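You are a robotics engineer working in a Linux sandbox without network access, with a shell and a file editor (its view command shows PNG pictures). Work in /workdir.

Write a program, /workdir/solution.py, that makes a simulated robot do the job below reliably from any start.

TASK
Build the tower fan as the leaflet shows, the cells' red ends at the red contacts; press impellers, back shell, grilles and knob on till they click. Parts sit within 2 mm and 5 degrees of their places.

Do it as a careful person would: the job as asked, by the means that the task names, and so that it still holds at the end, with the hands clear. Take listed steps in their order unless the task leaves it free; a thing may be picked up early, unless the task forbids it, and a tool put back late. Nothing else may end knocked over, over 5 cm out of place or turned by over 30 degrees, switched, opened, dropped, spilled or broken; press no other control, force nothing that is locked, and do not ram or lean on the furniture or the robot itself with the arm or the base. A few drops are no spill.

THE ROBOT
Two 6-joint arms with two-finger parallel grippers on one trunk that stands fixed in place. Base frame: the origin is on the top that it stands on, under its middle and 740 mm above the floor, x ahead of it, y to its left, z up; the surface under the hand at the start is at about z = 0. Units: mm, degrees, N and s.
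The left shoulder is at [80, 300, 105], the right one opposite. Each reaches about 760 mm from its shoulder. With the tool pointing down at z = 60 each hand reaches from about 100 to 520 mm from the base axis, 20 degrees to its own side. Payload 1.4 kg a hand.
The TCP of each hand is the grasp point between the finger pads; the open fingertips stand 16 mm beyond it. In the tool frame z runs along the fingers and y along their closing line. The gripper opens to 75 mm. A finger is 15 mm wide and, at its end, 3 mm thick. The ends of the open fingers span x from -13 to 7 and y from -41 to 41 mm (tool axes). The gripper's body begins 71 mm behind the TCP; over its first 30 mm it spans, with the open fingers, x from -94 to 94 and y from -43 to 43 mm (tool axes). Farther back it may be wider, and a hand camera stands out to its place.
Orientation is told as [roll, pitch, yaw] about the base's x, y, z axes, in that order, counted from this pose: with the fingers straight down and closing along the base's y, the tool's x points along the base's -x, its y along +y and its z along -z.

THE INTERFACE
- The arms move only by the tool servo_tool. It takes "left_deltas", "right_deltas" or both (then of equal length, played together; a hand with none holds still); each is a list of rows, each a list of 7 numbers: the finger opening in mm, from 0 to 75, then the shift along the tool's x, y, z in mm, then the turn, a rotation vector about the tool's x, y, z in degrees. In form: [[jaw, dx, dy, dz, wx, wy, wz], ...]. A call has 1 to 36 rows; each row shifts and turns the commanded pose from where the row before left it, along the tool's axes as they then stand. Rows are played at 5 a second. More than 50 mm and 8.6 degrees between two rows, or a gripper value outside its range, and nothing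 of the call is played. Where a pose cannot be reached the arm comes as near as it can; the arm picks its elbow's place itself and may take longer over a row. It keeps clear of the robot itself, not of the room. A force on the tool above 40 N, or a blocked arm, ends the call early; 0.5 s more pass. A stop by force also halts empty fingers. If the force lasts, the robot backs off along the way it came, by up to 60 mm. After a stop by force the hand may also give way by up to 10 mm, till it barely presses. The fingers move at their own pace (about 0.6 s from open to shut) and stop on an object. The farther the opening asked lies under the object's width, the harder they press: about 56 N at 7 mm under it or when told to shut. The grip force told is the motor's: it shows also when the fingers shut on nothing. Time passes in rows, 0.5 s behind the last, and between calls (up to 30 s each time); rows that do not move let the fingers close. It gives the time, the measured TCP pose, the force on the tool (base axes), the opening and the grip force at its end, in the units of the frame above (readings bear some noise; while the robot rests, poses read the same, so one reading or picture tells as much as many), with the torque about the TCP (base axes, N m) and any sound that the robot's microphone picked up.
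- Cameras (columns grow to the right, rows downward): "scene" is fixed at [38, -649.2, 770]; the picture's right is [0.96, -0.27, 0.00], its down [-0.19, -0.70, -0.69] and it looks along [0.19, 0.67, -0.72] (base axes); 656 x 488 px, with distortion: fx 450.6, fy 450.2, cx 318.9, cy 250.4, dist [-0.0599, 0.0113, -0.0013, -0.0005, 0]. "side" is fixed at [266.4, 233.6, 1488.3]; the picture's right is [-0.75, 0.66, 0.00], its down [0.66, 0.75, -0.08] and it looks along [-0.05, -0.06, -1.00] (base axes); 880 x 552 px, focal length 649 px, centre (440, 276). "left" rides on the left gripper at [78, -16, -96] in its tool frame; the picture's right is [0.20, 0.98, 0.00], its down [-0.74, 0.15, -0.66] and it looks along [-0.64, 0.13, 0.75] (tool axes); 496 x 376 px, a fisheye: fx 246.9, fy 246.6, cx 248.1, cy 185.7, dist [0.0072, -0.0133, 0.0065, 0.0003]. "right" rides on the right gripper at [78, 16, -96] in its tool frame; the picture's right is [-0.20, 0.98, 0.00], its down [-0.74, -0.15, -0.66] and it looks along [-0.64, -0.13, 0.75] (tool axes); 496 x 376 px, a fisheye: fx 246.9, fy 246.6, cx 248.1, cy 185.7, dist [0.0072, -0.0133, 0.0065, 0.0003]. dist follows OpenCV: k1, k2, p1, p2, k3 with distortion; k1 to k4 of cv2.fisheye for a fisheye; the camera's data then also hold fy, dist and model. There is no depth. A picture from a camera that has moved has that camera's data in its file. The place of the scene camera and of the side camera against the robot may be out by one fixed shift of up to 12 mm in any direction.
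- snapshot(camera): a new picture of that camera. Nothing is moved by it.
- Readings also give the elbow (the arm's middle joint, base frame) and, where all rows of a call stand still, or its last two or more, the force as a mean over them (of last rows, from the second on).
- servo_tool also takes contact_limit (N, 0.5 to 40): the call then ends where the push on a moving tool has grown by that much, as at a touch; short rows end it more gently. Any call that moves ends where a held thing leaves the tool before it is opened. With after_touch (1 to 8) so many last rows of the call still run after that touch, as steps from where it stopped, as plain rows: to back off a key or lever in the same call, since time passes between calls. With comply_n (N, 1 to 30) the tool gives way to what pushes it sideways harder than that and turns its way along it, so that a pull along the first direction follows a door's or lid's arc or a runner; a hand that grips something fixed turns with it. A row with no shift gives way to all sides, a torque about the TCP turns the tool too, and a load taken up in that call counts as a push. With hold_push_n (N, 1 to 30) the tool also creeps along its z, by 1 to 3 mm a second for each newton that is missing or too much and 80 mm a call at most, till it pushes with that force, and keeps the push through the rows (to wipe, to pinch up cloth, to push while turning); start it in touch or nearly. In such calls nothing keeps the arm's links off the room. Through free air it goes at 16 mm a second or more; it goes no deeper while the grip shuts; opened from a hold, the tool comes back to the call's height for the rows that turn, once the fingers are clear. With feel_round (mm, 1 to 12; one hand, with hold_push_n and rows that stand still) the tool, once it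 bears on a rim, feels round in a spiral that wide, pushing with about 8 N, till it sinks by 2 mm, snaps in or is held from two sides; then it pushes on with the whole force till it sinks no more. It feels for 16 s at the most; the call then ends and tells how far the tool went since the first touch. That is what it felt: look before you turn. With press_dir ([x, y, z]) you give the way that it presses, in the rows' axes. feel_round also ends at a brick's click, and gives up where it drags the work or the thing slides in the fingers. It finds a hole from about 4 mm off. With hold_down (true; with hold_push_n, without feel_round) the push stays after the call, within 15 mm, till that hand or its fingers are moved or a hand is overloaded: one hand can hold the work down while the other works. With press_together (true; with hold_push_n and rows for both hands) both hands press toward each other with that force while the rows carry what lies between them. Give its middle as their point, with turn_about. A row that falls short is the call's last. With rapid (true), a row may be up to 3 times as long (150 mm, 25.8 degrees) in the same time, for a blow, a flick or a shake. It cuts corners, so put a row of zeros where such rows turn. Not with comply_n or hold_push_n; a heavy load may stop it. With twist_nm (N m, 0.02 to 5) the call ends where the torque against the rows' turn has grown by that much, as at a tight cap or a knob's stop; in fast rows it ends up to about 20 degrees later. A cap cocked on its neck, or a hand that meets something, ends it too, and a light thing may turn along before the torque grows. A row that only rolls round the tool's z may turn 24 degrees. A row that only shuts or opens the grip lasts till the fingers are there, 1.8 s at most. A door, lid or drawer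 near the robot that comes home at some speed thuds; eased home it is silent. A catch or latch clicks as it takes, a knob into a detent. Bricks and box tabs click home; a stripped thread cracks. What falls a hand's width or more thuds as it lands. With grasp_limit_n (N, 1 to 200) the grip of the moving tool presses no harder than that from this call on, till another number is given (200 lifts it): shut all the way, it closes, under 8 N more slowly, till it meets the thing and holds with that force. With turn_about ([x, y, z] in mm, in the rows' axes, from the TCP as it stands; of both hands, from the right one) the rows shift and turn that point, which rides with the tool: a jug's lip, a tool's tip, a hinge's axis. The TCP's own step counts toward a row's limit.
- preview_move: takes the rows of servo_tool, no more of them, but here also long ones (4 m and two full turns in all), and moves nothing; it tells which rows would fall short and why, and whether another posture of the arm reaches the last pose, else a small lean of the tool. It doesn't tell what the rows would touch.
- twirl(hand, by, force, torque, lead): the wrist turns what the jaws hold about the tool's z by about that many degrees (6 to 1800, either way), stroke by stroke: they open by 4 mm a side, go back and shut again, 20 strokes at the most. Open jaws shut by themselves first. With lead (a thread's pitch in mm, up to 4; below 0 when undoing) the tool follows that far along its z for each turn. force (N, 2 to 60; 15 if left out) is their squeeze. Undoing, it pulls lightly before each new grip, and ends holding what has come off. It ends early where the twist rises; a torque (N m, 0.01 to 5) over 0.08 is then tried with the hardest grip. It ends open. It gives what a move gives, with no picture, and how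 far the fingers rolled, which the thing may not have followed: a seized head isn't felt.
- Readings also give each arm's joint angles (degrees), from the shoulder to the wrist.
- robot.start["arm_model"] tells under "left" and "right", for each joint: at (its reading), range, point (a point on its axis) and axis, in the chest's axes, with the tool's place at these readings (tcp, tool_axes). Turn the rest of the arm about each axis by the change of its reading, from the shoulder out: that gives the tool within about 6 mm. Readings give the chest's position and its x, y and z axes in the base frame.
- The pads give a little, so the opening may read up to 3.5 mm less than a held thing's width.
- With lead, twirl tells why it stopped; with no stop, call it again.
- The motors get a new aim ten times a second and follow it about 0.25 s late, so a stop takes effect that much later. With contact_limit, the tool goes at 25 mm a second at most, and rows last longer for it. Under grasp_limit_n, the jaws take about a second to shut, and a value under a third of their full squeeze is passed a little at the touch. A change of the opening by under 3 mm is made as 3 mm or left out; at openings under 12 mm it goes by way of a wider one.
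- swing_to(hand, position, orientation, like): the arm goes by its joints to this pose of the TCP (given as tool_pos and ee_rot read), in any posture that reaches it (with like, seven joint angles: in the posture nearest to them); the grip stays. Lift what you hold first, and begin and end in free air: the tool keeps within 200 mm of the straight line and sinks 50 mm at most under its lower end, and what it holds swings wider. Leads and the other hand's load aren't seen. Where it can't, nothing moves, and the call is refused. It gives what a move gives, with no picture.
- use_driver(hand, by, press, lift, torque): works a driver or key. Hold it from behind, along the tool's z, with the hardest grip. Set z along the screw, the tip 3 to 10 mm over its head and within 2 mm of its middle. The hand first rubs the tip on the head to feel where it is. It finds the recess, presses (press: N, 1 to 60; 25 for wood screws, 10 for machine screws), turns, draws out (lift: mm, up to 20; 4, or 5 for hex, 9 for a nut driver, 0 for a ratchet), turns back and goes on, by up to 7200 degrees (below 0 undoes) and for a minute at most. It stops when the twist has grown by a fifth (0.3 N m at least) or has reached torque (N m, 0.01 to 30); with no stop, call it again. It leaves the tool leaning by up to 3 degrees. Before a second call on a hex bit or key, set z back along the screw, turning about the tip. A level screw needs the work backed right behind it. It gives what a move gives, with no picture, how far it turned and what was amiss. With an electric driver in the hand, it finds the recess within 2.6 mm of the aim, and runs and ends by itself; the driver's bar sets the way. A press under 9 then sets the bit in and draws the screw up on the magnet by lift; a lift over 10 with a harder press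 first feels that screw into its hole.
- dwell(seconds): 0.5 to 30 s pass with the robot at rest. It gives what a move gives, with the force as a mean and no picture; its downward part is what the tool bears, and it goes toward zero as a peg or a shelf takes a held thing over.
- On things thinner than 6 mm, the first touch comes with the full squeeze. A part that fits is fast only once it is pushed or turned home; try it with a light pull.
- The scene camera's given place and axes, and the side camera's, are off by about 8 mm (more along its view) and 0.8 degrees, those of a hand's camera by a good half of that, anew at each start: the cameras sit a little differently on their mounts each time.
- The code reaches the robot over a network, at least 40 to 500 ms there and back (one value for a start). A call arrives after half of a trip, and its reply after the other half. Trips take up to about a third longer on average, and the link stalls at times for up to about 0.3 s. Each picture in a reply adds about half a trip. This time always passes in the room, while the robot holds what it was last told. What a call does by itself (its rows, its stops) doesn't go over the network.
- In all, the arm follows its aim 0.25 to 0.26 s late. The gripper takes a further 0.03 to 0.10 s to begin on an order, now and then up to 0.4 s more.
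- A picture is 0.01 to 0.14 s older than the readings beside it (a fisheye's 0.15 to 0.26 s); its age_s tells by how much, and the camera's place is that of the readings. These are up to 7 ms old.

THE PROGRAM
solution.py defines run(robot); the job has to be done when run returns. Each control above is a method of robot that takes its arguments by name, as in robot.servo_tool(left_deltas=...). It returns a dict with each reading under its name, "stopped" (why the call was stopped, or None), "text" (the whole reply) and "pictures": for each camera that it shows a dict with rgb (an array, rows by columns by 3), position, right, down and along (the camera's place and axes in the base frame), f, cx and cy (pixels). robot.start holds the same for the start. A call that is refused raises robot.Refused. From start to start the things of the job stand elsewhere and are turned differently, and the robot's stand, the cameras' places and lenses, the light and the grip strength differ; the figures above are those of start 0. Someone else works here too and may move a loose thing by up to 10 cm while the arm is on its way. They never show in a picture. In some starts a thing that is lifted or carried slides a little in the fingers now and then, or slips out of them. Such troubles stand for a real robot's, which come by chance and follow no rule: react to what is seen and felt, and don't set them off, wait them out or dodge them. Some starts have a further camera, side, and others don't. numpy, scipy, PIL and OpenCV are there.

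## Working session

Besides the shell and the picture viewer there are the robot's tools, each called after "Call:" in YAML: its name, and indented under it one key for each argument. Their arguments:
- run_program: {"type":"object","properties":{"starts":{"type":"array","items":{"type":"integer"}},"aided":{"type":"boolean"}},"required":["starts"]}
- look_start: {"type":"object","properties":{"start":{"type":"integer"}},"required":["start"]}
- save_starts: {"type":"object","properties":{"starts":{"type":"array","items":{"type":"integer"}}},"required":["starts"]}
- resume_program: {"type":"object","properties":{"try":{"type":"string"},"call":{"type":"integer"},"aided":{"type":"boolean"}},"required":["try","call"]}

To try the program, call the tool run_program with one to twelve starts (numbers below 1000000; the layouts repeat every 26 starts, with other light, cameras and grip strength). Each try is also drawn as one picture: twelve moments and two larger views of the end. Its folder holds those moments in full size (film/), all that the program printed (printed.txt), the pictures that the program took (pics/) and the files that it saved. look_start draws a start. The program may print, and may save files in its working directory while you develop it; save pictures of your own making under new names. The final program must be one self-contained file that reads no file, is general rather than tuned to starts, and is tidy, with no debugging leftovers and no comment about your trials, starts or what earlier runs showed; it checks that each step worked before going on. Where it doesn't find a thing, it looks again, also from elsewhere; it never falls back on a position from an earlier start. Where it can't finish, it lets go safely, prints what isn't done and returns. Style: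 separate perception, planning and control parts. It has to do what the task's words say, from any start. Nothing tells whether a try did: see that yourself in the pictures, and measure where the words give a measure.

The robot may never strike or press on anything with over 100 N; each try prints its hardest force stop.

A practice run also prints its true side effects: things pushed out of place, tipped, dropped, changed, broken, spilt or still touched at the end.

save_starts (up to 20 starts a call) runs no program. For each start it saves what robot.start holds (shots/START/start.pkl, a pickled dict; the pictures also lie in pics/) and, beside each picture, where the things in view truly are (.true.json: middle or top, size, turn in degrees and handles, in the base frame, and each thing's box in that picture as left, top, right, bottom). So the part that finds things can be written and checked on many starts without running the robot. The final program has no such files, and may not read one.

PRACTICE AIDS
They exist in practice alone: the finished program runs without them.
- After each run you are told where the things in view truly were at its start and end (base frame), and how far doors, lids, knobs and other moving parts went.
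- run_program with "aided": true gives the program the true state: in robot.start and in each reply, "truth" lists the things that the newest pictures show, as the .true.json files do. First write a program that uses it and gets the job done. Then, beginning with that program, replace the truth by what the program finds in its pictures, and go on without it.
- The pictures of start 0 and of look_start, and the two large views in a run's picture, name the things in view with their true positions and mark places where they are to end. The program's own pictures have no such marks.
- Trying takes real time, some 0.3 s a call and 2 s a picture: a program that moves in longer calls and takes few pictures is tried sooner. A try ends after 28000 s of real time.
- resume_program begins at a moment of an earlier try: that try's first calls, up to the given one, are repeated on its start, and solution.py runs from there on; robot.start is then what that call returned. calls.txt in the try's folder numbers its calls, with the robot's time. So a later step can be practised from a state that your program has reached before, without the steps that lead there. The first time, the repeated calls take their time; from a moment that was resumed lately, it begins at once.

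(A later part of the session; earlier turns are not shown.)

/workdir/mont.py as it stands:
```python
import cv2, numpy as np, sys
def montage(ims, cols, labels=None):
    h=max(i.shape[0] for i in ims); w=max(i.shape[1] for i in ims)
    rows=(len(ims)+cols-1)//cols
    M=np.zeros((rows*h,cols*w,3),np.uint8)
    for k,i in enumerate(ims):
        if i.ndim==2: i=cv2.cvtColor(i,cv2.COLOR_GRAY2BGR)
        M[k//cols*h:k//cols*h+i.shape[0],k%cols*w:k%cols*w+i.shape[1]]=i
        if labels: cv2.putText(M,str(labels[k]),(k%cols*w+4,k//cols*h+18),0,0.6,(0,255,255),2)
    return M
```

Call:
run_program:
  starts: [106,107,108,109,110,112,114,115,116,122,124,129]

```text
start 106: the program ran to its end; ended at 1217 s after 906 calls; force stops 0; side effects: none; picture: runs/026_start106/film.png
truly, at the start (base frame, mm): tower fan motor middle [174.0, 50.0, 20.0], turned -50.0 degrees; air duct middle [304.0, -420.0, 13.0], turned 173.0 degrees; tower fan motor middle [149.0, 631.0, 20.0], turned 79.0 degrees; air duct middle [201.0, -216.0, 13.0], turned -153.0 degrees; tower fan motor middle [410.0, 333.0, 20.0], turned 58.0 degrees; air duct middle [150.0, -104.0, 13.0], turned 72.0 degrees; red-tipped cell middle [329.0, 352.0, 9.0], turned 118.0 degrees; red-tipped cell middle [409.0, 479.0, 9.0], turned 92.0 degrees; control board middle [134.0, -25.0, 26.0], turned 114.0 degrees; impeller middle [154.0, 227.0, 7.0], turned -84.0 degrees; impeller middle [618.0, 383.0, 7.0], turned 93.0 degrees; impeller middle [238.0, 436.0, 7.0], turned 39.0 degrees; tower fan back shell middle [434.0, 83.0, 21.0], turned -91.0 degrees; speed knob middle [508.0, -176.0, 8.0], turned -63.0 degrees; inlet grille middle [424.0, -206.0, 6.0], turned -173.0 degrees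; inlet grille middle [334.0, -134.0, 6.0], turned 85.0 degrees
truly, at the end (base frame, mm): tower fan motor middle [280.0, 49.0, 29.0], turned -80.0 degrees; air duct middle [281.0, 49.0, 50.0], turned -81.0 degrees; tower fan motor middle [280.0, 112.0, 29.0], turned 5.0 degrees; air duct middle [281.0, -12.0, 50.0], turned -61.0 degrees; tower fan motor middle [280.0, -12.0, 29.0], turned -31.0 degrees; air duct middle [280.0, 112.0, 50.0], turned 60.0 degrees; red-tipped cell middle [265.0, 185.0, 30.0], turned -90.0 degrees; red-tipped cell middle [295.0, 185.0, 30.0], turned -90.0 degrees; control board middle [280.0, 243.0, 48.0], turned 89.0 degrees; impeller middle [280.0, 49.0, 49.0], turned -174.0 degrees; impeller middle [280.0, 112.0, 49.0], turned -8.0 degrees; impeller middle [280.0, -12.0, 49.0], turned -96.0 degrees; tower fan back shell middle [280.0, 111.0, 47.0], turned -90.0 degrees; speed knob middle [280.0, 243.0, 72.0], turned 57.0 degrees; inlet grille middle [280.0, 112.0, 70.0], turned -98.0 degrees; inlet grille middle [280.0, 50.0, 70.0], turned 145.0 degrees
Trying again: the back shell is not where it was.
Trying again: the knob has slid in the fingers.
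The fan is built.

start 107: the program ran to its end; ended at 1125 s after 904 calls; force stops 0; side effects: none; picture: runs/026_start107/film.png
truly, at the start (base frame, mm): tower fan motor middle [48.0, 150.0, 20.0], turned 131.0 degrees; air duct middle [185.0, -264.0, 13.0], turned 166.0 degrees; tower fan motor middle [299.0, 629.0, 20.0], turned 114.0 degrees; air duct middle [168.0, 109.0, 13.0], turned 104.0 degrees; tower fan motor middle [196.0, 311.0, 20.0], turned -153.0 degrees; air duct middle [352.0, -317.0, 13.0], turned 76.0 degrees; red-tipped cell middle [345.0, 325.0, 9.0], turned -173.0 degrees; red-tipped cell middle [413.0, 447.0, 9.0], turned 69.0 degrees; control board middle [448.0, -192.0, 26.0], turned -139.0 degrees; impeller middle [478.0, 191.0, 7.0], turned 178.0 degrees; impeller middle [546.0, 420.0, 7.0], turned 83.0 degrees; impeller middle [331.0, 525.0, 7.0], turned -122.0 degrees; tower fan back shell middle [394.0, 112.0, 21.0], turned -83.0 degrees; speed knob middle [265.0, -206.0, 8.0], turned 86.0 degrees; inlet grille middle [355.0, -120.0, 6.0], turned -64.0 degrees; inlet grille middle [160.0, -174.0, 6.0], turned -57.0 degrees
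truly, at the end (base frame, mm): tower fan motor middle [280.0, 111.0, 29.0], turned 176.0 degrees; air duct middle [280.0, 49.0, 50.0], turned 157.0 degrees; tower fan motor middle [280.0, 49.0, 29.0], turned 24.0 degrees; air duct middle [280.0, 111.0, 50.0], turned 74.0 degrees; tower fan motor middle [281.0, -13.0, 29.0], turned 73.0 degrees; air duct middle [281.0, -13.0, 50.0], turned 169.0 degrees; red-tipped cell middle [295.0, 184.0, 30.0], turned -90.0 degrees; red-tipped cell middle [264.0, 184.0, 30.0], turned -90.0 degrees; control board middle [280.0, 241.0, 48.0], turned 90.0 degrees; impeller middle [280.0, 49.0, 49.0], turned 88.0 degrees; impeller middle [281.0, -13.0, 49.0], turned -21.0 degrees; impeller middle [280.0, 111.0, 49.0], turned 115.0 degrees; tower fan back shell middle [280.0, 110.0, 47.0], turned -90.0 degrees; speed knob middle [280.0, 241.0, 72.0], turned 116.0 degrees; inlet grille middle [280.0, 49.0, 70.0], turned -4.0 degrees; inlet grille middle [280.0, 111.0, 70.0], turned -163.0 degrees
The fan is built.

start 108: the program ran to its end; ended at 1129 s after 928 calls; force stops 0; side effects: none; picture: runs/026_start108/film.png
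truly, at the start (base frame, mm): tower fan motor middle [346.0, 276.0, 20.0], turned 103.0 degrees; air duct middle [157.0, -93.0, 13.0], turned 115.0 degrees; tower fan motor middle [147.0, 2.0, 20.0], turned -156.0 degrees; air duct middle [359.0, -209.0, 13.0], turned -24.0 degrees; tower fan motor middle [235.0, 409.0, 20.0], turned -20.0 degrees; air duct middle [535.0, -349.0, 13.0], turned 174.0 degrees; red-tipped cell middle [439.0, 278.0, 17.0], turned -99.0 degrees; red-tipped cell middle [340.0, 406.0, 9.0], turned 8.0 degrees; control board middle [106.0, -177.0, 26.0], turned 38.0 degrees; impeller middle [467.0, 83.0, 7.0], turned 54.0 degrees; impeller middle [117.0, 194.0, 7.0], turned -54.0 degrees; impeller middle [312.0, 353.0, 7.0], turned 15.0 degrees; tower fan back shell middle [377.0, 18.0, 21.0], turned -88.0 degrees; speed knob middle [462.0, -298.0, 8.0], turned -167.0 degrees; inlet grille middle [410.0, -507.0, 6.0], turned 62.0 degrees; inlet grille middle [268.0, -252.0, 6.0], turned 157.0 degrees
truly, at the end (base frame, mm): tower fan motor middle [280.0, 12.0, 29.0], turned 12.0 degrees; air duct middle [281.0, 12.0, 50.0], turned 101.0 degrees; tower fan motor middle [280.0, -112.0, 29.0], turned -143.0 degrees; air duct middle [280.0, -112.0, 50.0], turned 50.0 degrees; tower fan motor middle [280.0, -50.0, 29.0], turned -142.0 degrees; air duct middle [281.0, -50.0, 50.0], turned -98.0 degrees; red-tipped cell middle [296.0, 85.0, 30.0], turned -90.0 degrees; red-tipped cell middle [265.0, 85.0, 30.0], turned -90.0 degrees; control board middle [280.0, 142.0, 48.0], turned 90.0 degrees; impeller middle [280.0, -50.0, 49.0], turned 55.0 degrees; impeller middle [280.0, -112.0, 49.0], turned 6.0 degrees; impeller middle [280.0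, 12.0, 49.0], turned -137.0 degrees; tower fan back shell middle [280.0, 11.0, 47.0], turned -90.0 degrees; speed knob middle [280.0, 142.0, 72.0], turned -167.0 degrees; inlet grille middle [280.0, 12.0, 70.0], turned -178.0 degrees; inlet grille middle [280.0, -50.0, 70.0], turned -129.0 degrees
Trying again: there is less room round the duct than it seemed.
Trying again: the left arm was stopped: stopped in row 11 (left hand): the held thing left the tool; the commanded pose is now the measured one.
The fan is built.

start 109: the program ran to its end; ended at 1223 s after 903 calls; force stops 0; side effects: none; picture: runs/026_start109/film.png
truly, at the start (base frame, mm): tower fan motor middle [226.0, 393.0, 20.0], turned 70.0 degrees; air duct middle [266.0, -328.0, 13.0], turned 91.0 degrees; tower fan motor middle [501.0, 497.0, 20.0], turned -62.0 degrees; air duct middle [239.0, -132.0, 13.0], turned -3.0 degrees; tower fan motor middle [352.0, 537.0, 20.0], turned -57.0 degrees; air duct middle [148.0, -53.0, 13.0], turned 117.0 degrees; red-tipped cell middle [336.0, 396.0, 17.0], turned -111.0 degrees; red-tipped cell middle [377.0, 380.0, 17.0], turned -111.0 degrees; control board middle [465.0, 97.0, 26.0], turned -106.0 degrees; impeller middle [302.0, 311.0, 7.0], turned 58.0 degrees; impeller middle [444.0, 366.0, 7.0], turned 4.0 degrees; tower fan back shell middle [383.0, 126.0, 21.0], turned -88.0 degrees; speed knob middle [118.0, -190.0, 8.0], turned 52.0 degrees; inlet grille middle [162.0, 135.0, 6.0], turned -173.0 degrees; inlet grille middle [444.0, -96.0, 6.0], turned 29.0 degrees; inlet grille middle [419.0, -316.0, 6.0], turned 51.0 degrees
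truly, at the end (base frame, mm): tower fan motor middle [280.0, 111.0, 29.0], turned 88.0 degrees; air duct middle [280.0, 49.0, 50.0], turned 43.0 degrees; tower fan motor middle [280.0, -13.0, 29.0], turned 167.0 degrees; air duct middle [280.0, 111.0, 50.0], turned 104.0 degrees; red-tipped cell middle [264.0, 184.0, 30.0], turned -90.0 degrees; control board middle [280.0, 242.0, 48.0], turned 90.0 degrees; impeller middle [280.0, -13.0, 49.0], turned -114.0 degrees; impeller middle [280.0, 49.0, 49.0], turned 158.0 degrees; tower fan back shell middle [280.0, 111.0, 47.0], turned -90.0 degrees; speed knob middle [280.0, 242.0, 72.0], turned 95.0 degrees; inlet grille middle [280.0, 111.0, 70.0], turned -173.0 degrees; inlet grille middle [279.0, 49.0, 70.0], turned 88.0 degrees; inlet grille middle [279.0, -13.0, 70.0], turned 141.0 degrees; cell rest middle [357.0, 388.0, 6.0], turned -111.0 degrees; tower fan front shell middle [280.0, 111.0, 20.0], turned -90.0 degrees
Trying again: the impeller has slid in the fingers.
The fan is built.

start 110: the program ran to its end; ended at 1426 s after 976 calls; force stops 0; side effects: none; picture: runs/026_start110/film.png
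truly, at the start (base frame, mm): tower fan motor middle [333.0, 62.0, 20.0], turned 174.0 degrees; air duct middle [116.0, -451.0, 13.0], turned -26.0 degrees; tower fan motor middle [307.0, 214.0, 20.0], turned -40.0 degrees; air duct middle [159.0, -162.0, 13.0], turned -143.0 degrees; tower fan motor middle [486.0, 211.0, 20.0], turned -95.0 degrees; air duct middle [170.0, -268.0, 13.0], turned 110.0 degrees; red-tipped cell middle [453.0, 117.0, 9.0], turned 17.0 degrees; red-tipped cell middle [561.0, 87.0, 9.0], turned 64.0 degrees; control board middle [334.0, -554.0, 26.0], turned -149.0 degrees; impeller middle [204.0, 49.0, 7.0], turned 106.0 degrees; impeller middle [169.0, 110.0, 7.0], turned 80.0 degrees; impeller middle [44.0, 152.0, 7.0], turned -144.0 degrees; tower fan back shell middle [381.0, -154.0, 21.0], turned -93.0 degrees; speed knob middle [450.0, -112.0, 8.0], turned 109.0 degrees; inlet grille middle [528.0, -480.0, 6.0], turned -106.0 degrees; inlet grille middle [455.0, -385.0, 6.0], turned 23.0 degrees
truly, at the end (base frame, mm): tower fan motor middle [279.0, -190.0, 29.0], turned 114.0 degrees; air duct middle [279.0, -252.0, 50.0], turned 78.0 degrees; tower fan motor middle [279.0, -252.0, 29.0], turned -85.0 degrees; air duct middle [279.0, -190.0, 50.0], turned -83.0 degrees; tower fan motor middle [280.0, -314.0, 29.0], turned 160.0 degrees; air duct middle [280.0, -314.0, 50.0], turned -39.0 degrees; red-tipped cell middle [295.0, -117.0, 30.0], turned -90.0 degrees; red-tipped cell middle [263.0, -116.0, 30.0], turned -90.0 degrees; control board middle [279.0, -59.0, 48.0], turned -90.0 degrees; impeller middle [279.0, -190.0, 49.0], turned 120.0 degrees; impeller middle [279.0, -252.0, 49.0], turned 95.0 degrees; impeller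 middle [280.0, -314.0, 49.0], turned 69.0 degrees; tower fan back shell middle [280.0, -190.0, 47.0], turned -90.0 degrees; speed knob middle [279.0, -59.0, 72.0], turned 139.0 degrees; inlet grille middle [280.0, -190.0, 70.0], turned -1.0 degrees; inlet grille middle [280.0, -252.0, 70.0], turned 165.0 degrees
The fan is built.

start 112: the program ran to its end; ended at 1486 s after 1155 calls; force stops 0; side effects: none; picture: runs/026_start112/film.png
truly, at the start (base frame, mm): tower fan motor middle [46.0, 123.0, 20.0], turned -24.0 degrees; air duct middle [127.0, -160.0, 13.0], turned -166.0 degrees; tower fan motor middle [178.0, 154.0, 20.0], turned -121.0 degrees; air duct middle [244.0, -335.0, 13.0], turned -69.0 degrees; tower fan motor middle [271.0, 340.0, 20.0], turned 31.0 degrees; air duct middle [449.0, -236.0, 13.0], turned 15.0 degrees; red-tipped cell middle [404.0, 188.0, 9.0], turned 26.0 degrees; red-tipped cell middle [541.0, 317.0, 9.0], turned -2.0 degrees; control board middle [462.0, 42.0, 26.0], turned -171.0 degrees; impeller middle [307.0, 233.0, 7.0], turned -161.0 degrees; impeller middle [351.0, 299.0, 7.0], turned 159.0 degrees; impeller middle [370.0, 397.0, 7.0], turned 30.0 degrees; tower fan back shell middle [384.0, -15.0, 21.0], turned -88.0 degrees; speed knob middle [277.0, -255.0, 8.0], turned -16.0 degrees; inlet grille middle [146.0, -64.0, 6.0], turned 139.0 degrees; inlet grille middle [518.0, -386.0, 6.0], turned -33.0 degrees
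truly, at the end (base frame, mm): tower fan motor middle [280.0, -112.0, 29.0], turned -113.0 degrees; air duct middle [280.0, -51.0, 50.0], turned -105.0 degrees; tower fan motor middle [280.0, -51.0, 29.0], turned -16.0 degrees; air duct middle [280.0, -113.0, 50.0], turned 73.0 degrees; tower fan motor middle [280.0, 11.0, 29.0], turned -89.0 degrees; air duct middle [280.0, 11.0, 50.0], turned 89.0 degrees; red-tipped cell middle [295.0, 84.0, 30.0], turned -90.0 degrees; red-tipped cell middle [264.0, 84.0, 30.0], turned -90.0 degrees; control board middle [279.0, 142.0, 48.0], turned 90.0 degrees; impeller middle [280.0, -112.0, 49.0], turned 113.0 degrees; impeller middle [280.0, -51.0, 49.0], turned 68.0 degrees; impeller middle [280.0, 11.0, 49.0], turned -22.0 degrees; tower fan back shell middle [280.0, 11.0, 47.0], turned -90.0 degrees; speed knob middle [279.0, 142.0, 72.0], turned 74.0 degrees; inlet grille middle [280.0, 11.0, 70.0], turned -85.0 degrees; inlet grille middle [280.0, -113.0, 70.0], turned 117.0 degrees
Trying again: the motor is not where it was.
Trying again: the impeller has slid in the fingers.
Trying again: the back shell does not go in.
The fan is built.

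start 114: the program ran to its end; ended at 1382 s after 984 calls; force stops 0; side effects: none; picture: runs/026_start114/film.png
truly, at the start (base frame, mm): tower fan motor middle [340.0, 672.0, 20.0], turned 3.0 degrees; air duct middle [152.0, 197.0, 13.0], turned -156.0 degrees; tower fan motor middle [205.0, 515.0, 20.0], turned 25.0 degrees; air duct middle [248.0, -128.0, 13.0], turned -68.0 degrees; tower fan motor middle [128.0, 613.0, 20.0], turned 31.0 degrees; air duct middle [108.0, -155.0, 13.0], turned 68.0 degrees; red-tipped cell middle [307.0, 548.0, 17.0], turned -85.0 degrees; red-tipped cell middle [558.0, 530.0, 9.0], turned -168.0 degrees; control board middle [342.0, -84.0, 26.0], turned 3.0 degrees; impeller middle [368.0, 450.0, 7.0], turned -37.0 degrees; impeller middle [436.0, 550.0, 7.0], turned -119.0 degrees; impeller middle [403.0, 696.0, 7.0], turned -82.0 degrees; tower fan back shell middle [403.0, 161.0, 21.0], turned -94.0 degrees; speed knob middle [244.0, -220.0, 8.0], turned 109.0 degrees; inlet grille middle [428.0, -161.0, 6.0], turned 173.0 degrees; inlet grille middle [140.0, 36.0, 6.0], turned -143.0 degrees
truly, at the end (base frame, mm): tower fan motor middle [280.0, 211.0, 29.0], turned 138.0 degrees; air duct middle [280.0, 149.0, 50.0], turned 132.0 degrees; tower fan motor middle [280.0, 149.0, 29.0], turned -124.0 degrees; air duct middle [280.0, 211.0, 50.0], turned -167.0 degrees; tower fan motor middle [280.0, 87.0, 29.0], turned -136.0 degrees; air duct middle [280.0, 87.0, 50.0], turned -20.0 degrees; red-tipped cell middle [264.0, 284.0, 30.0], turned -91.0 degrees; red-tipped cell middle [295.0, 284.0, 30.0], turned -90.0 degrees; control board middle [280.0, 342.0, 48.0], turned 90.0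 degrees; impeller middle [280.0, 149.0, 49.0], turned -157.0 degrees; impeller middle [280.0, 211.0, 49.0], turned 118.0 degrees; impeller middle [280.0, 87.0, 49.0], turned 21.0 degrees; tower fan back shell middle [280.0, 210.0, 47.0], turned -90.0 degrees; speed knob middle [280.0, 342.0, 72.0], turned -40.0 degrees; inlet grille middle [280.0, 87.0, 70.0], turned -107.0 degrees; inlet grille middle [280.0, 149.0, 70.0], turned 172.0 degrees
Trying again: the fingers do not shut on the impeller.
Trying again: there is less room round the cell than it seemed.
The fan is built.

start 115: the program ran to its end; ended at 1184 s after 906 calls; force stops 0; side effects: none; picture: runs/026_start115/film.png
truly, at the start (base frame, mm): tower fan motor middle [195.0, 165.0, 20.0], turned 164.0 degrees; air duct middle [185.0, -263.0, 13.0], turned -72.0 degrees; tower fan motor middle [129.0, -149.0, 20.0], turned 91.0 degrees; air duct middle [250.0, -511.0, 13.0], turned -84.0 degrees; tower fan motor middle [237.0, 335.0, 20.0], turned 23.0 degrees; air duct middle [244.0, -710.0, 13.0], turned 115.0 degrees; red-tipped cell middle [334.0, 49.0, 9.0], turned 7.0 degrees; red-tipped cell middle [537.0, 79.0, 9.0], turned -14.0 degrees; control board middle [416.0, -544.0, 26.0], turned -25.0 degrees; impeller middle [128.0, -76.0, 7.0], turned 44.0 degrees; impeller middle [207.0, 29.0, 7.0], turned -81.0 degrees; impeller middle [472.0, 270.0, 7.0], turned -18.0 degrees; tower fan back shell middle [385.0, -199.0, 21.0], turned -89.0 degrees; speed knob middle [180.0, -408.0, 8.0], turned 154.0 degrees; inlet grille middle [353.0, -639.0, 6.0], turned -141.0 degrees; inlet grille middle [448.0, -428.0, 6.0], turned -62.0 degrees
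truly, at the end (base frame, mm): tower fan motor middle [280.0, -251.0, 29.0], turned -61.0 degrees; air duct middle [280.0, -251.0, 50.0], turned -57.0 degrees; tower fan motor middle [281.0, -189.0, 29.0], turned 150.0 degrees; air duct middle [280.0, -189.0, 50.0], turned 49.0 degrees; tower fan motor middle [280.0, -313.0, 29.0], turned 129.0 degrees; air duct middle [280.0, -313.0, 50.0], turned -21.0 degrees; red-tipped cell middle [296.0, -116.0, 30.0], turned -90.0 degrees; red-tipped cell middle [264.0, -116.0, 30.0], turned -90.0 degrees; control board middle [281.0, -58.0, 48.0], turned 90.0 degrees; impeller middle [281.0, -189.0, 49.0], turned 67.0 degrees; impeller middle [280.0, -251.0, 49.0], turned -51.0 degrees; impeller middle [280.0, -313.0, 49.0], turned 67.0 degrees; tower fan back shell middle [280.0, -189.0, 47.0], turned -90.0 degrees; speed knob middle [281.0, -58.0, 72.0], turned -41.0 degrees; inlet grille middle [280.0, -313.0, 70.0], turned -98.0 degrees; inlet grille middle [280.0, -189.0, 70.0], turned 73.0 degrees
Trying again: the left arm was stopped: stopped in row 5 (left hand): the held thing left the tool; the commanded pose is now the measured one.
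The fan is built.

start 116: the program ran to its end; ended at 1871 s after 1259 calls; force stops 0; side effects: none; picture: runs/026_start116/film.png
truly, at the start (base frame, mm): tower fan motor middle [145.0, -51.0, 20.0], turned 17.0 degrees; air duct middle [126.0, -441.0, 13.0], turned 9.0 degrees; tower fan motor middle [213.0, 275.0, 20.0], turned 101.0 degrees; air duct middle [476.0, -474.0, 13.0], turned 18.0 degrees; tower fan motor middle [170.0, 421.0, 20.0], turned -15.0 degrees; air duct middle [307.0, -387.0, 13.0], turned 9.0 degrees; red-tipped cell middle [450.0, 143.0, 17.0], turned -100.0 degrees; red-tipped cell middle [537.0, 225.0, 9.0], turned 106.0 degrees; control board middle [335.0, -296.0, 26.0], turned 143.0 degrees; impeller middle [250.0, 201.0, 7.0], turned -72.0 degrees; impeller middle [367.0, 269.0, 7.0], turned 7.0 degrees; impeller middle [444.0, 376.0, 7.0], turned -67.0 degrees; tower fan back shell middle [387.0, -95.0, 21.0], turned -92.0 degrees; speed knob middle [471.0, -56.0, 8.0], turned 75.0 degrees; inlet grille middle [115.0, -183.0, 6.0], turned -98.0 degrees; inlet grille middle [244.0, -549.0, 6.0], turned 84.0 degrees
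truly, at the end (base frame, mm): tower fan motor middle [280.0, -151.0, 29.0], turned 32.0 degrees; air duct middle [280.0, -151.0, 50.0], turned -168.0 degrees; air duct middle [280.0, -214.0, 50.0], turned -156.0 degrees; tower fan motor middle [280.0, -90.0, 29.0], turned 179.0 degrees; air duct middle [280.0, -90.0, 50.0], turned 109.0 degrees; red-tipped cell middle [265.0, -16.0, 30.0], turned -90.0 degrees; red-tipped cell middle [296.0, -16.0, 30.0], turned -90.0 degrees; control board middle [280.0, 42.0, 48.0], turned -90.0 degrees; impeller middle [280.0, -151.0, 49.0], turned -103.0 degrees; impeller middle [280.0, -90.0, 49.0], turned -84.0 degrees; impeller middle [280.0, -214.0, 49.0], turned -122.0 degrees; tower fan back shell middle [280.0, -90.0, 47.0], turned -90.0 degrees; speed knob middle [280.0, 42.0, 72.0], turned 73.0 degrees; inlet grille middle [280.0, -89.0, 70.0], turned 172.0 degrees; inlet grille middle [279.0, -213.0, 70.0], turned -127.0 degrees; inlet grille middle [280.0, -151.0, 70.0], turned 122.0 degrees
Trying again: the impeller is not where it was.
Trying again: the back shell does not go in.
Trying again: the knob has slid in the fingers.
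The fan is built.

start 122: the program ran to its end; ended at 1237 s after 911 calls; force stops 0; side effects: none; picture: runs/026_start122/film.png
truly, at the start (base frame, mm): tower fan motor middle [158.0, 663.0, 20.0], turned 104.0 degrees; air duct middle [428.0, -284.0, 13.0], turned -1.0 degrees; tower fan motor middle [138.0, 575.0, 20.0], turned -56.0 degrees; air duct middle [250.0, -66.0, 13.0], turned -84.0 degrees; tower fan motor middle [85.0, 429.0, 20.0], turned -109.0 degrees; air duct middle [141.0, -91.0, 13.0], turned 60.0 degrees; red-tipped cell middle [329.0, 482.0, 9.0], turned 150.0 degrees; red-tipped cell middle [425.0, 590.0, 9.0], turned 50.0 degrees; control board middle [356.0, -141.0, 26.0], turned 37.0 degrees; impeller middle [462.0, 366.0, 7.0], turned -110.0 degrees; impeller middle [172.0, 413.0, 7.0], turned -104.0 degrees; impeller middle [337.0, 734.0, 7.0], turned -17.0 degrees; tower fan back shell middle [377.0, 192.0, 21.0], turned -86.0 degrees; speed knob middle [179.0, -226.0, 8.0], turned 52.0 degrees; inlet grille middle [607.0, -63.0, 6.0], turned 118.0 degrees; inlet grille middle [328.0, -56.0, 6.0], turned 1.0 degrees
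truly, at the end (base frame, mm): tower fan motor middle [280.0, 87.0, 29.0], turned -60.0 degrees; air duct middle [280.0, 87.0, 50.0], turned 94.0 degrees; tower fan motor middle [280.0, 149.0, 29.0], turned 139.0 degrees; air duct middle [280.0, 149.0, 50.0], turned -129.0 degrees; tower fan motor middle [280.0, 211.0, 29.0], turned 56.0 degrees; air duct middle [280.0, 211.0, 50.0], turned 75.0 degrees; red-tipped cell middle [294.0, 285.0, 30.0], turned -90.0 degrees; control board middle [279.0, 342.0, 48.0], turned 90.0 degrees; impeller middle [280.0, 211.0, 49.0], turned 84.0 degrees; impeller middle [280.0, 149.0, 49.0], turned -157.0 degrees; tower fan back shell middle [279.0, 211.0, 47.0], turned -90.0 degrees; speed knob middle [279.0, 342.0, 72.0], turned -59.0 degrees; inlet grille middle [279.0, 211.0, 70.0], turned 119.0 degrees; inlet grille middle [280.0, 149.0, 70.0], turned 2.0 degrees; inlet grille middle [280.0, 87.0, 70.0], turned -128.0 degrees; tower fan front shell middle [279.0, 211.0, 20.0], turned -90.0 degrees
The fan is built.

start 124: the program ran to its end; ended at 1166 s after 911 calls; force stops 0; side effects: none; picture: runs/026_start124/film.png
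truly, at the start (base frame, mm): tower fan motor middle [465.0, 19.0, 20.0], turned 13.0 degrees; air duct middle [308.0, -302.0, 13.0], turned 16.0 degrees; tower fan motor middle [314.0, 450.0, 20.0], turned -137.0 degrees; air duct middle [187.0, -70.0, 13.0], turned -52.0 degrees; tower fan motor middle [252.0, 365.0, 20.0], turned 13.0 degrees; air duct middle [198.0, -423.0, 13.0], turned -55.0 degrees; red-tipped cell middle [319.0, 245.0, 9.0], turned -53.0 degrees; red-tipped cell middle [422.0, 409.0, 9.0], turned 142.0 degrees; control board middle [346.0, -511.0, 26.0], turned 151.0 degrees; impeller middle [95.0, -9.0, 7.0], turned 63.0 degrees; impeller middle [184.0, 229.0, 7.0], turned -66.0 degrees; impeller middle [112.0, 544.0, 7.0], turned 70.0 degrees; tower fan back shell middle [390.0, 10.0, 21.0], turned -90.0 degrees; speed knob middle [414.0, -353.0, 8.0], turned 7.0 degrees; inlet grille middle [398.0, -223.0, 6.0], turned 77.0 degrees; inlet grille middle [196.0, -221.0, 6.0], turned 48.0 degrees
truly, at the end (base frame, mm): tower fan motor middle [280.0, -113.0, 29.0], turned -63.0 degrees; air duct middle [280.0, -50.0, 50.0], turned 105.0 degrees; air duct middle [281.0, 11.0, 50.0], turned -49.0 degrees; tower fan motor middle [280.0, 11.0, 29.0], turned -92.0 degrees; air duct middle [281.0, -112.0, 50.0], turned 96.0 degrees; red-tipped cell middle [295.0, 84.0, 30.0], turned -90.0 degrees; red-tipped cell middle [265.0, 84.0, 30.0], turned -90.0 degrees; control board middle [280.0, 142.0, 48.0], turned -90.0 degrees; impeller middle [280.0, -113.0, 49.0], turned 108.0 degrees; impeller middle [280.0, 11.0, 49.0], turned -153.0 degrees; impeller middle [280.0, -51.0, 49.0], turned 13.0 degrees; tower fan back shell middle [280.0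, 11.0, 47.0], turned -90.0 degrees; speed knob middle [280.0, 142.0, 72.0], turned 81.0 degrees; inlet grille middle [280.0, 12.0, 70.0], turned 152.0 degrees; inlet grille middle [280.0, -112.0, 70.0], turned 138.0 degrees; inlet grille middle [280.0, -50.0, 70.0], turned -68.0 degrees
Trying again: the cell is not where it was.
The fan is built.

start 129: the program ran to its end; ended at 1195 s after 912 calls; force stops 0; side effects: none; picture: runs/026_start129/film.png
truly, at the start (base frame, mm): tower fan motor middle [445.0, 559.0, 20.0], turned 99.0 degrees; air duct middle [380.0, -108.0, 13.0], turned 162.0 degrees; tower fan motor middle [211.0, 451.0, 20.0], turned -39.0 degrees; air duct middle [257.0, -249.0, 13.0], turned -104.0 degrees; tower fan motor middle [128.0, 206.0, 20.0], turned -34.0 degrees; air duct middle [390.0, -202.0, 13.0], turned 3.0 degrees; red-tipped cell middle [382.0, 492.0, 9.0], turned 172.0 degrees; red-tipped cell middle [378.0, 418.0, 9.0], turned 0.0 degrees; control board middle [468.0, 139.0, 26.0], turned -49.0 degrees; impeller middle [210.0, 340.0, 7.0], turned 66.0 degrees; impeller middle [50.0, 495.0, 7.0], turned -110.0 degrees; impeller middle [213.0, 549.0, 7.0], turned -103.0 degrees; tower fan back shell middle [385.0, 116.0, 21.0], turned -87.0 degrees; speed knob middle [375.0, -274.0, 8.0], turned -62.0 degrees; inlet grille middle [177.0, 103.0, 6.0], turned -161.0 degrees; inlet grille middle [81.0, 87.0, 6.0], turned 4.0 degrees
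truly, at the end (base frame, mm): tower fan motor middle [280.0, 110.0, 29.0], turned 82.0 degrees; air duct middle [280.0, 110.0, 50.0], turned -135.0 degrees; tower fan motor middle [281.0, -14.0, 29.0], turned -173.0 degrees; air duct middle [281.0, -14.0, 50.0], turned -29.0 degrees; tower fan motor middle [281.0, 48.0, 29.0], turned -110.0 degrees; air duct middle [281.0, 48.0, 50.0], turned 78.0 degrees; red-tipped cell middle [295.0, 183.0, 30.0], turned -90.0 degrees; control board middle [280.0, 241.0, 48.0], turned -89.0 degrees; impeller middle [281.0, 48.0, 49.0], turned 68.0 degrees; impeller middle [281.0, -14.0, 49.0], turned 121.0 degrees; tower fan back shell middle [280.0, 109.0, 47.0], turned -90.0 degrees; speed knob middle [280.0, 241.0, 72.0], turned -3.0 degrees; inlet grille middle [280.0, 110.0, 70.0], turned -145.0 degrees; inlet grille middle [280.0, 48.0, 70.0], turned -72.0 degrees; inlet grille middle [280.0, -14.0, 70.0], turned -12.0 degrees; cell rest middle [430.0, 370.0, 6.0], turned -90.0 degrees
The fan is built.
```

```bash
cd /workdir && cp solution.py best_026.py && cp -r src src_bak_026; ls runs/026_start106 runs/026_start106/film; python3 -c "
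import cv2;print(cv2.imread('/workdir/runs/026_start106/film.png').shape)"; head -5 runs/026_start106/calls.txt | cut -c1-250
```

```text
runs/026_start106:
calls.txt
film
film.png
pics
printed.txt
solution.py

runs/026_start106/film:
00_0s.png
01_48s.png
02_79s.png
03_148s.png
04_215s.png
05_299s.png
06_373s.png
07_528s.png
08_721s.png
09_944s.png
10_1060s.png
11_1217s.png
(1000, 1280, 3)
1 0.9 s swing_to
2 1.7 s swing_to
3 6.2 s servo_tool
4 6.3 s snapshot
5 9.3 s servo_tool
```

View /workdir/runs/026_start116/film.png

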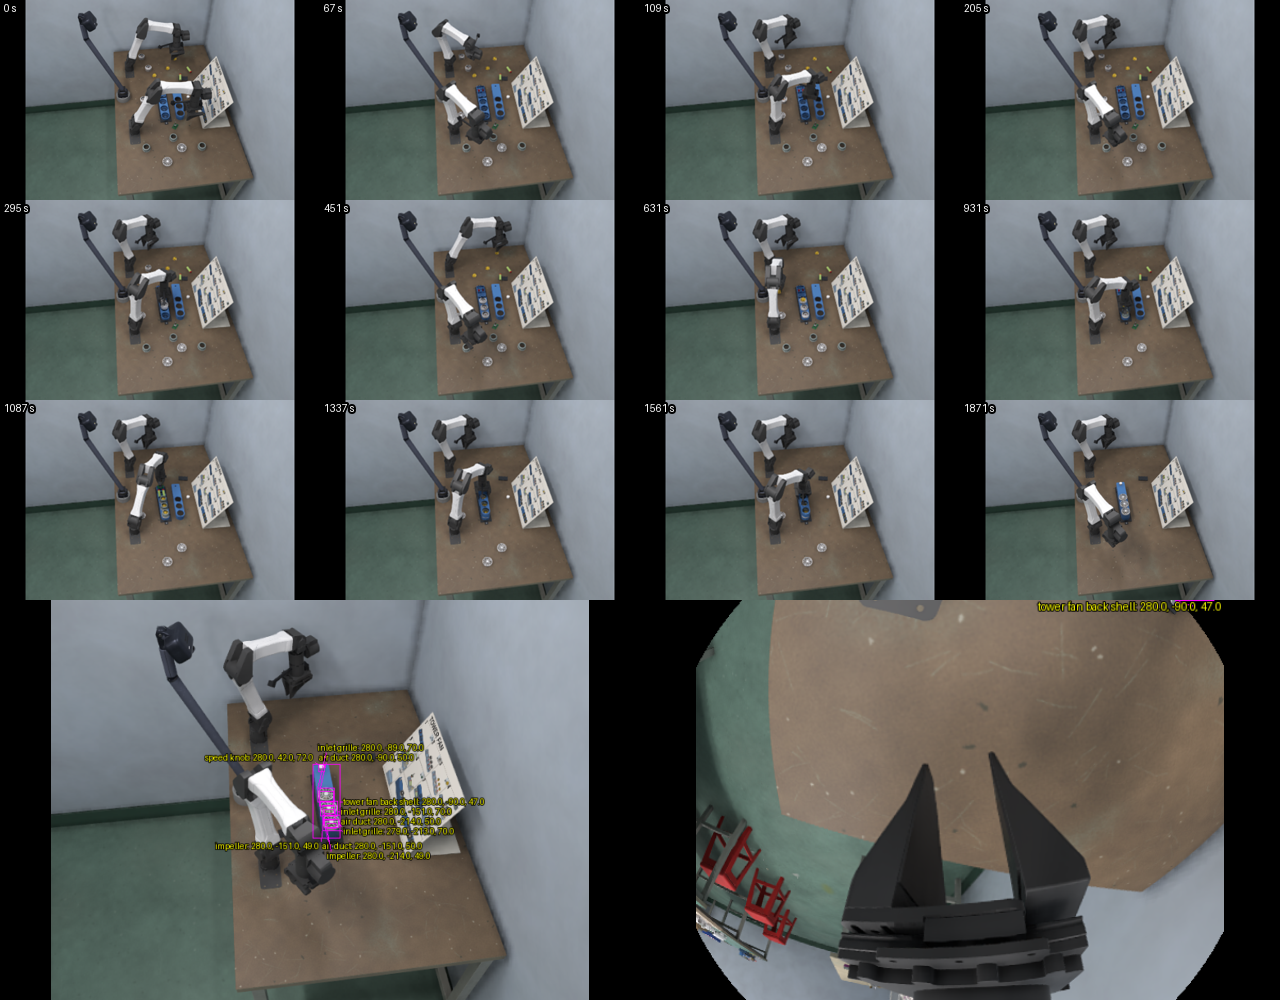

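```bash
cd /workdir && cat > endv.py <<'E'
import sys,glob,cv2,numpy as np
from mont import montage
run=sys.argv[1]; ds=sorted(glob.glob(f'runs/{run}_start*'),key=lambda d:int(d.split('start')[1]))
A=[];B=[];L=[]
for d in ds:
    f=sorted((f for f in glob.glob(d+'/pics/*.png') if '/000_' not in f),key=lambda f:int(f.split('/')[-1].split('_')[0]))
    A.append(cv2.resize(cv2.imread(f[-1]),None,fx=.7,fy=.7,interpolation=cv2.INTER_AREA))
    im=cv2.imread(sorted(glob.glob(d+'/film/*.png'))[-1]); h,w=im.shape[:2]
    B.append(cv2.resize(im[int(h*.18):int(h*.85),int(w*.25):int(w*.85)],(347,290),interpolation=cv2.INTER_CUBIC)); L.append(d.split('start')[1])
cv2.imwrite('v/a.png',montage(A,4,L)); cv2.imwrite('v/b.png',montage(B,4,L))
E
python3 endv.py 026
```

```text
(no output)
```

View /workdir/v/b.png

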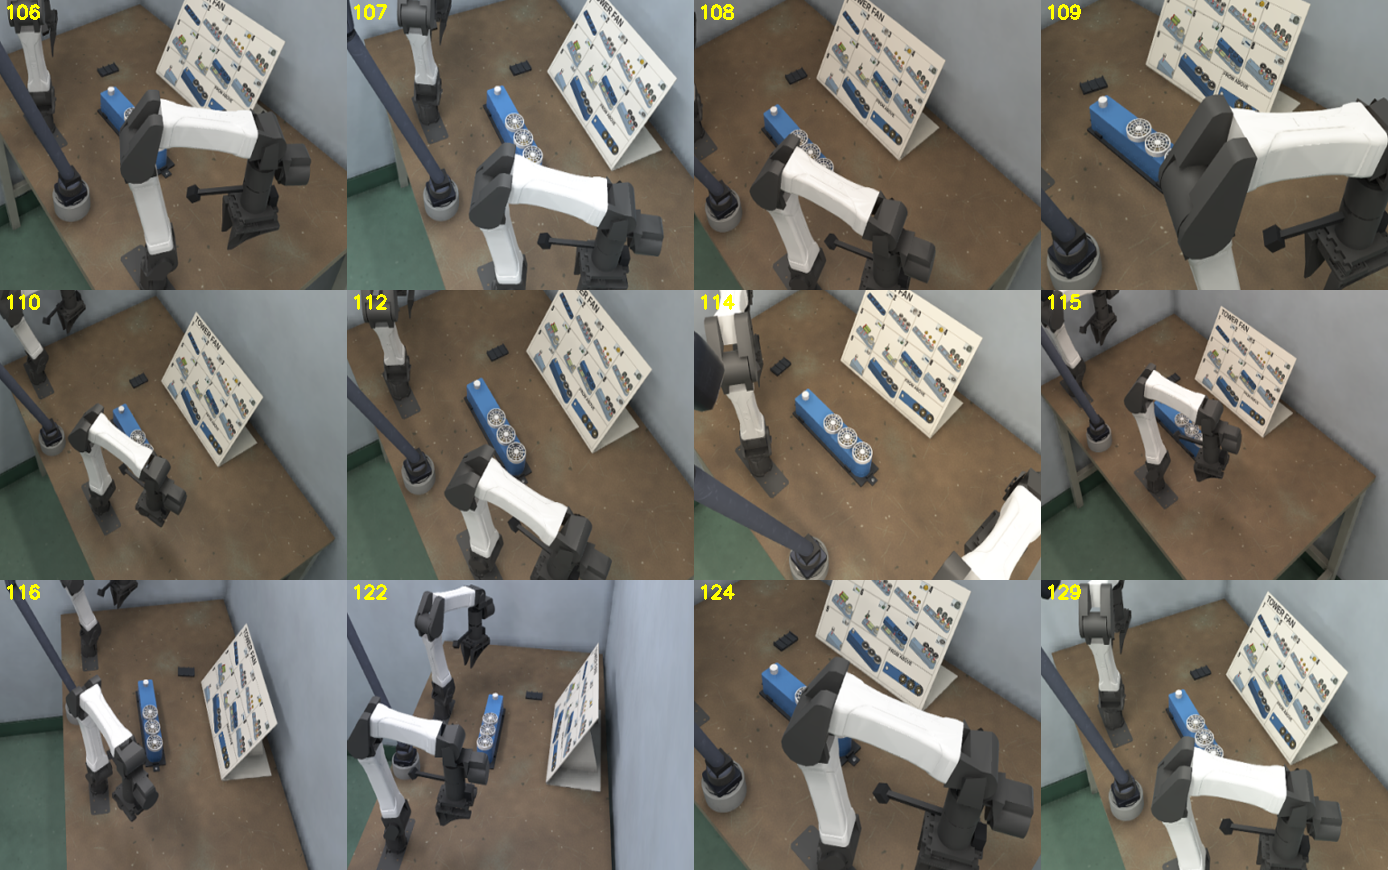

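View /workdir/v/a.png

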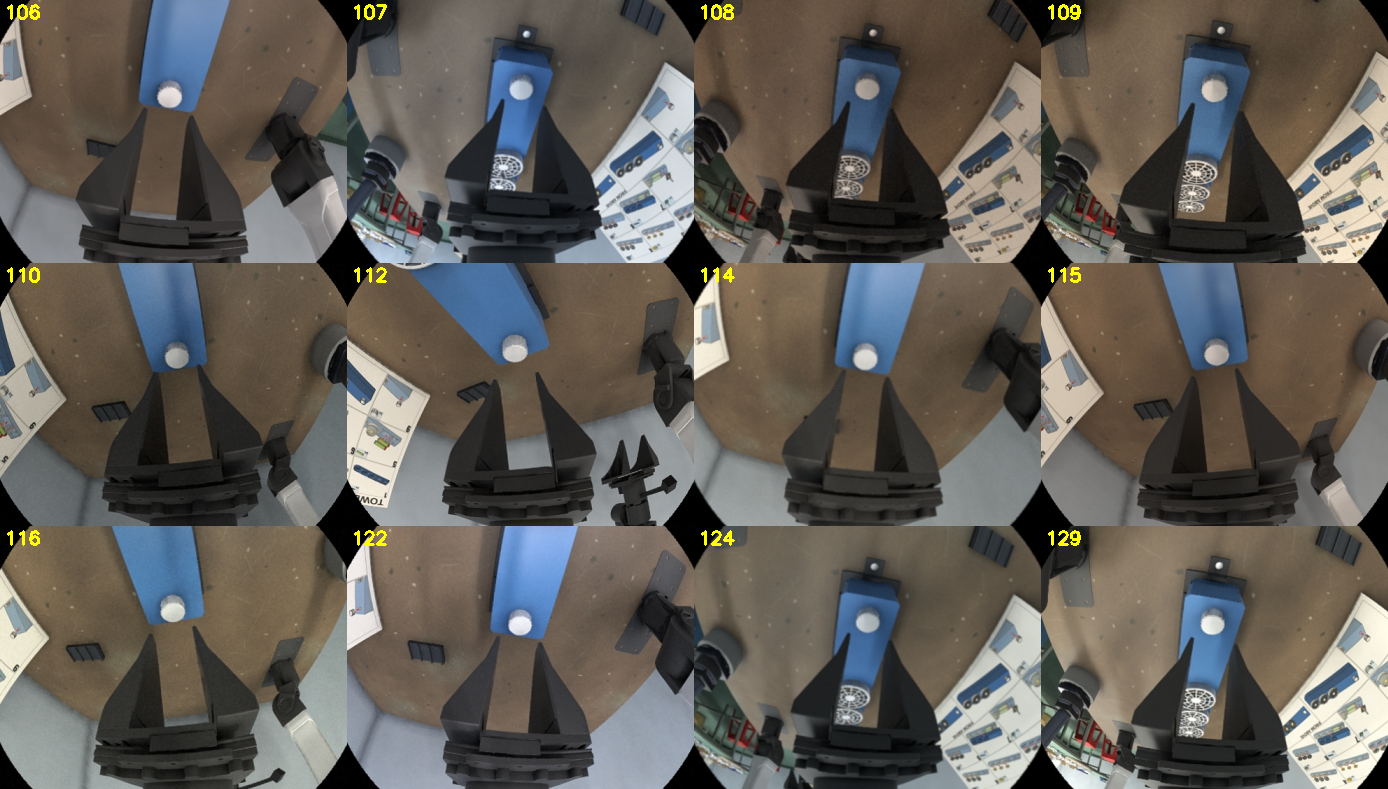

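```bash
cd /workdir && cat > endw.py <<'E'
import sys,glob,cv2,numpy as np
from mont import montage
run=sys.argv[1]; ds=sorted(glob.glob(f'runs/{run}_start*'),key=lambda d:int(d.split('start')[1]))
A=[];B=[];L=[]
def masks(im):
    h=cv2.cvtColor(im,cv2.COLOR_BGR2HSV).astype(int); H,S,V=h.transpose(2,0,1)
    return (H>28)&(H<55)&(S>70)&(V>110), (H>98)&(H<120)&(S>110)&(V>60), (S<35)&(V>175)
for d in ds:
    f=sorted((f for f in glob.glob(d+'/pics/*.png') if '/000_' not in f),key=lambda f:int(f.split('/')[-1].split('_')[0]))
    ims=[cv2.imread(x) for x in f]; M=[masks(i) for i in ims]
    near=lambda m,k: cv2.dilate(m.astype(np.uint8),np.ones((k,k),np.uint8))>0
    sc=[]
    for (lime,blue,white) in M:
        n,lab,st,_=cv2.connectedComponentsWithStats((lime&near(blue,31)).astype(np.uint8)); a=sorted(st[1:,4])[::-1]+[0,0]
        sc.append(min(a[1],1500)*(a[1]>.5*a[0]))
    i=int(np.argmax(sc)); A.append(cv2.resize(ims[i],None,fx=.7,fy=.7,interpolation=cv2.INTER_AREA))
    def rings(m):
        w=cv2.morphologyEx(m[2].astype(np.uint8),cv2.MORPH_CLOSE,np.ones((9,9),np.uint8))>0
        return (w&near(m[1],41))[:, 90:400].sum()
    j=max(range(len(f)-22,len(f)-6),key=lambda j:rings(M[j])*(1+.04*(j-len(f)+22))); B.append(cv2.resize(ims[j],None,fx=.7,fy=.7,interpolation=cv2.INTER_AREA)); L.append(d.split('start')[1])
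cv2.imwrite('v/a.png',montage(A,4,L)); cv2.imwrite('v/b.png',montage(B,4,L))
E
python3 endw.py 026
```

```text
(no output)
```

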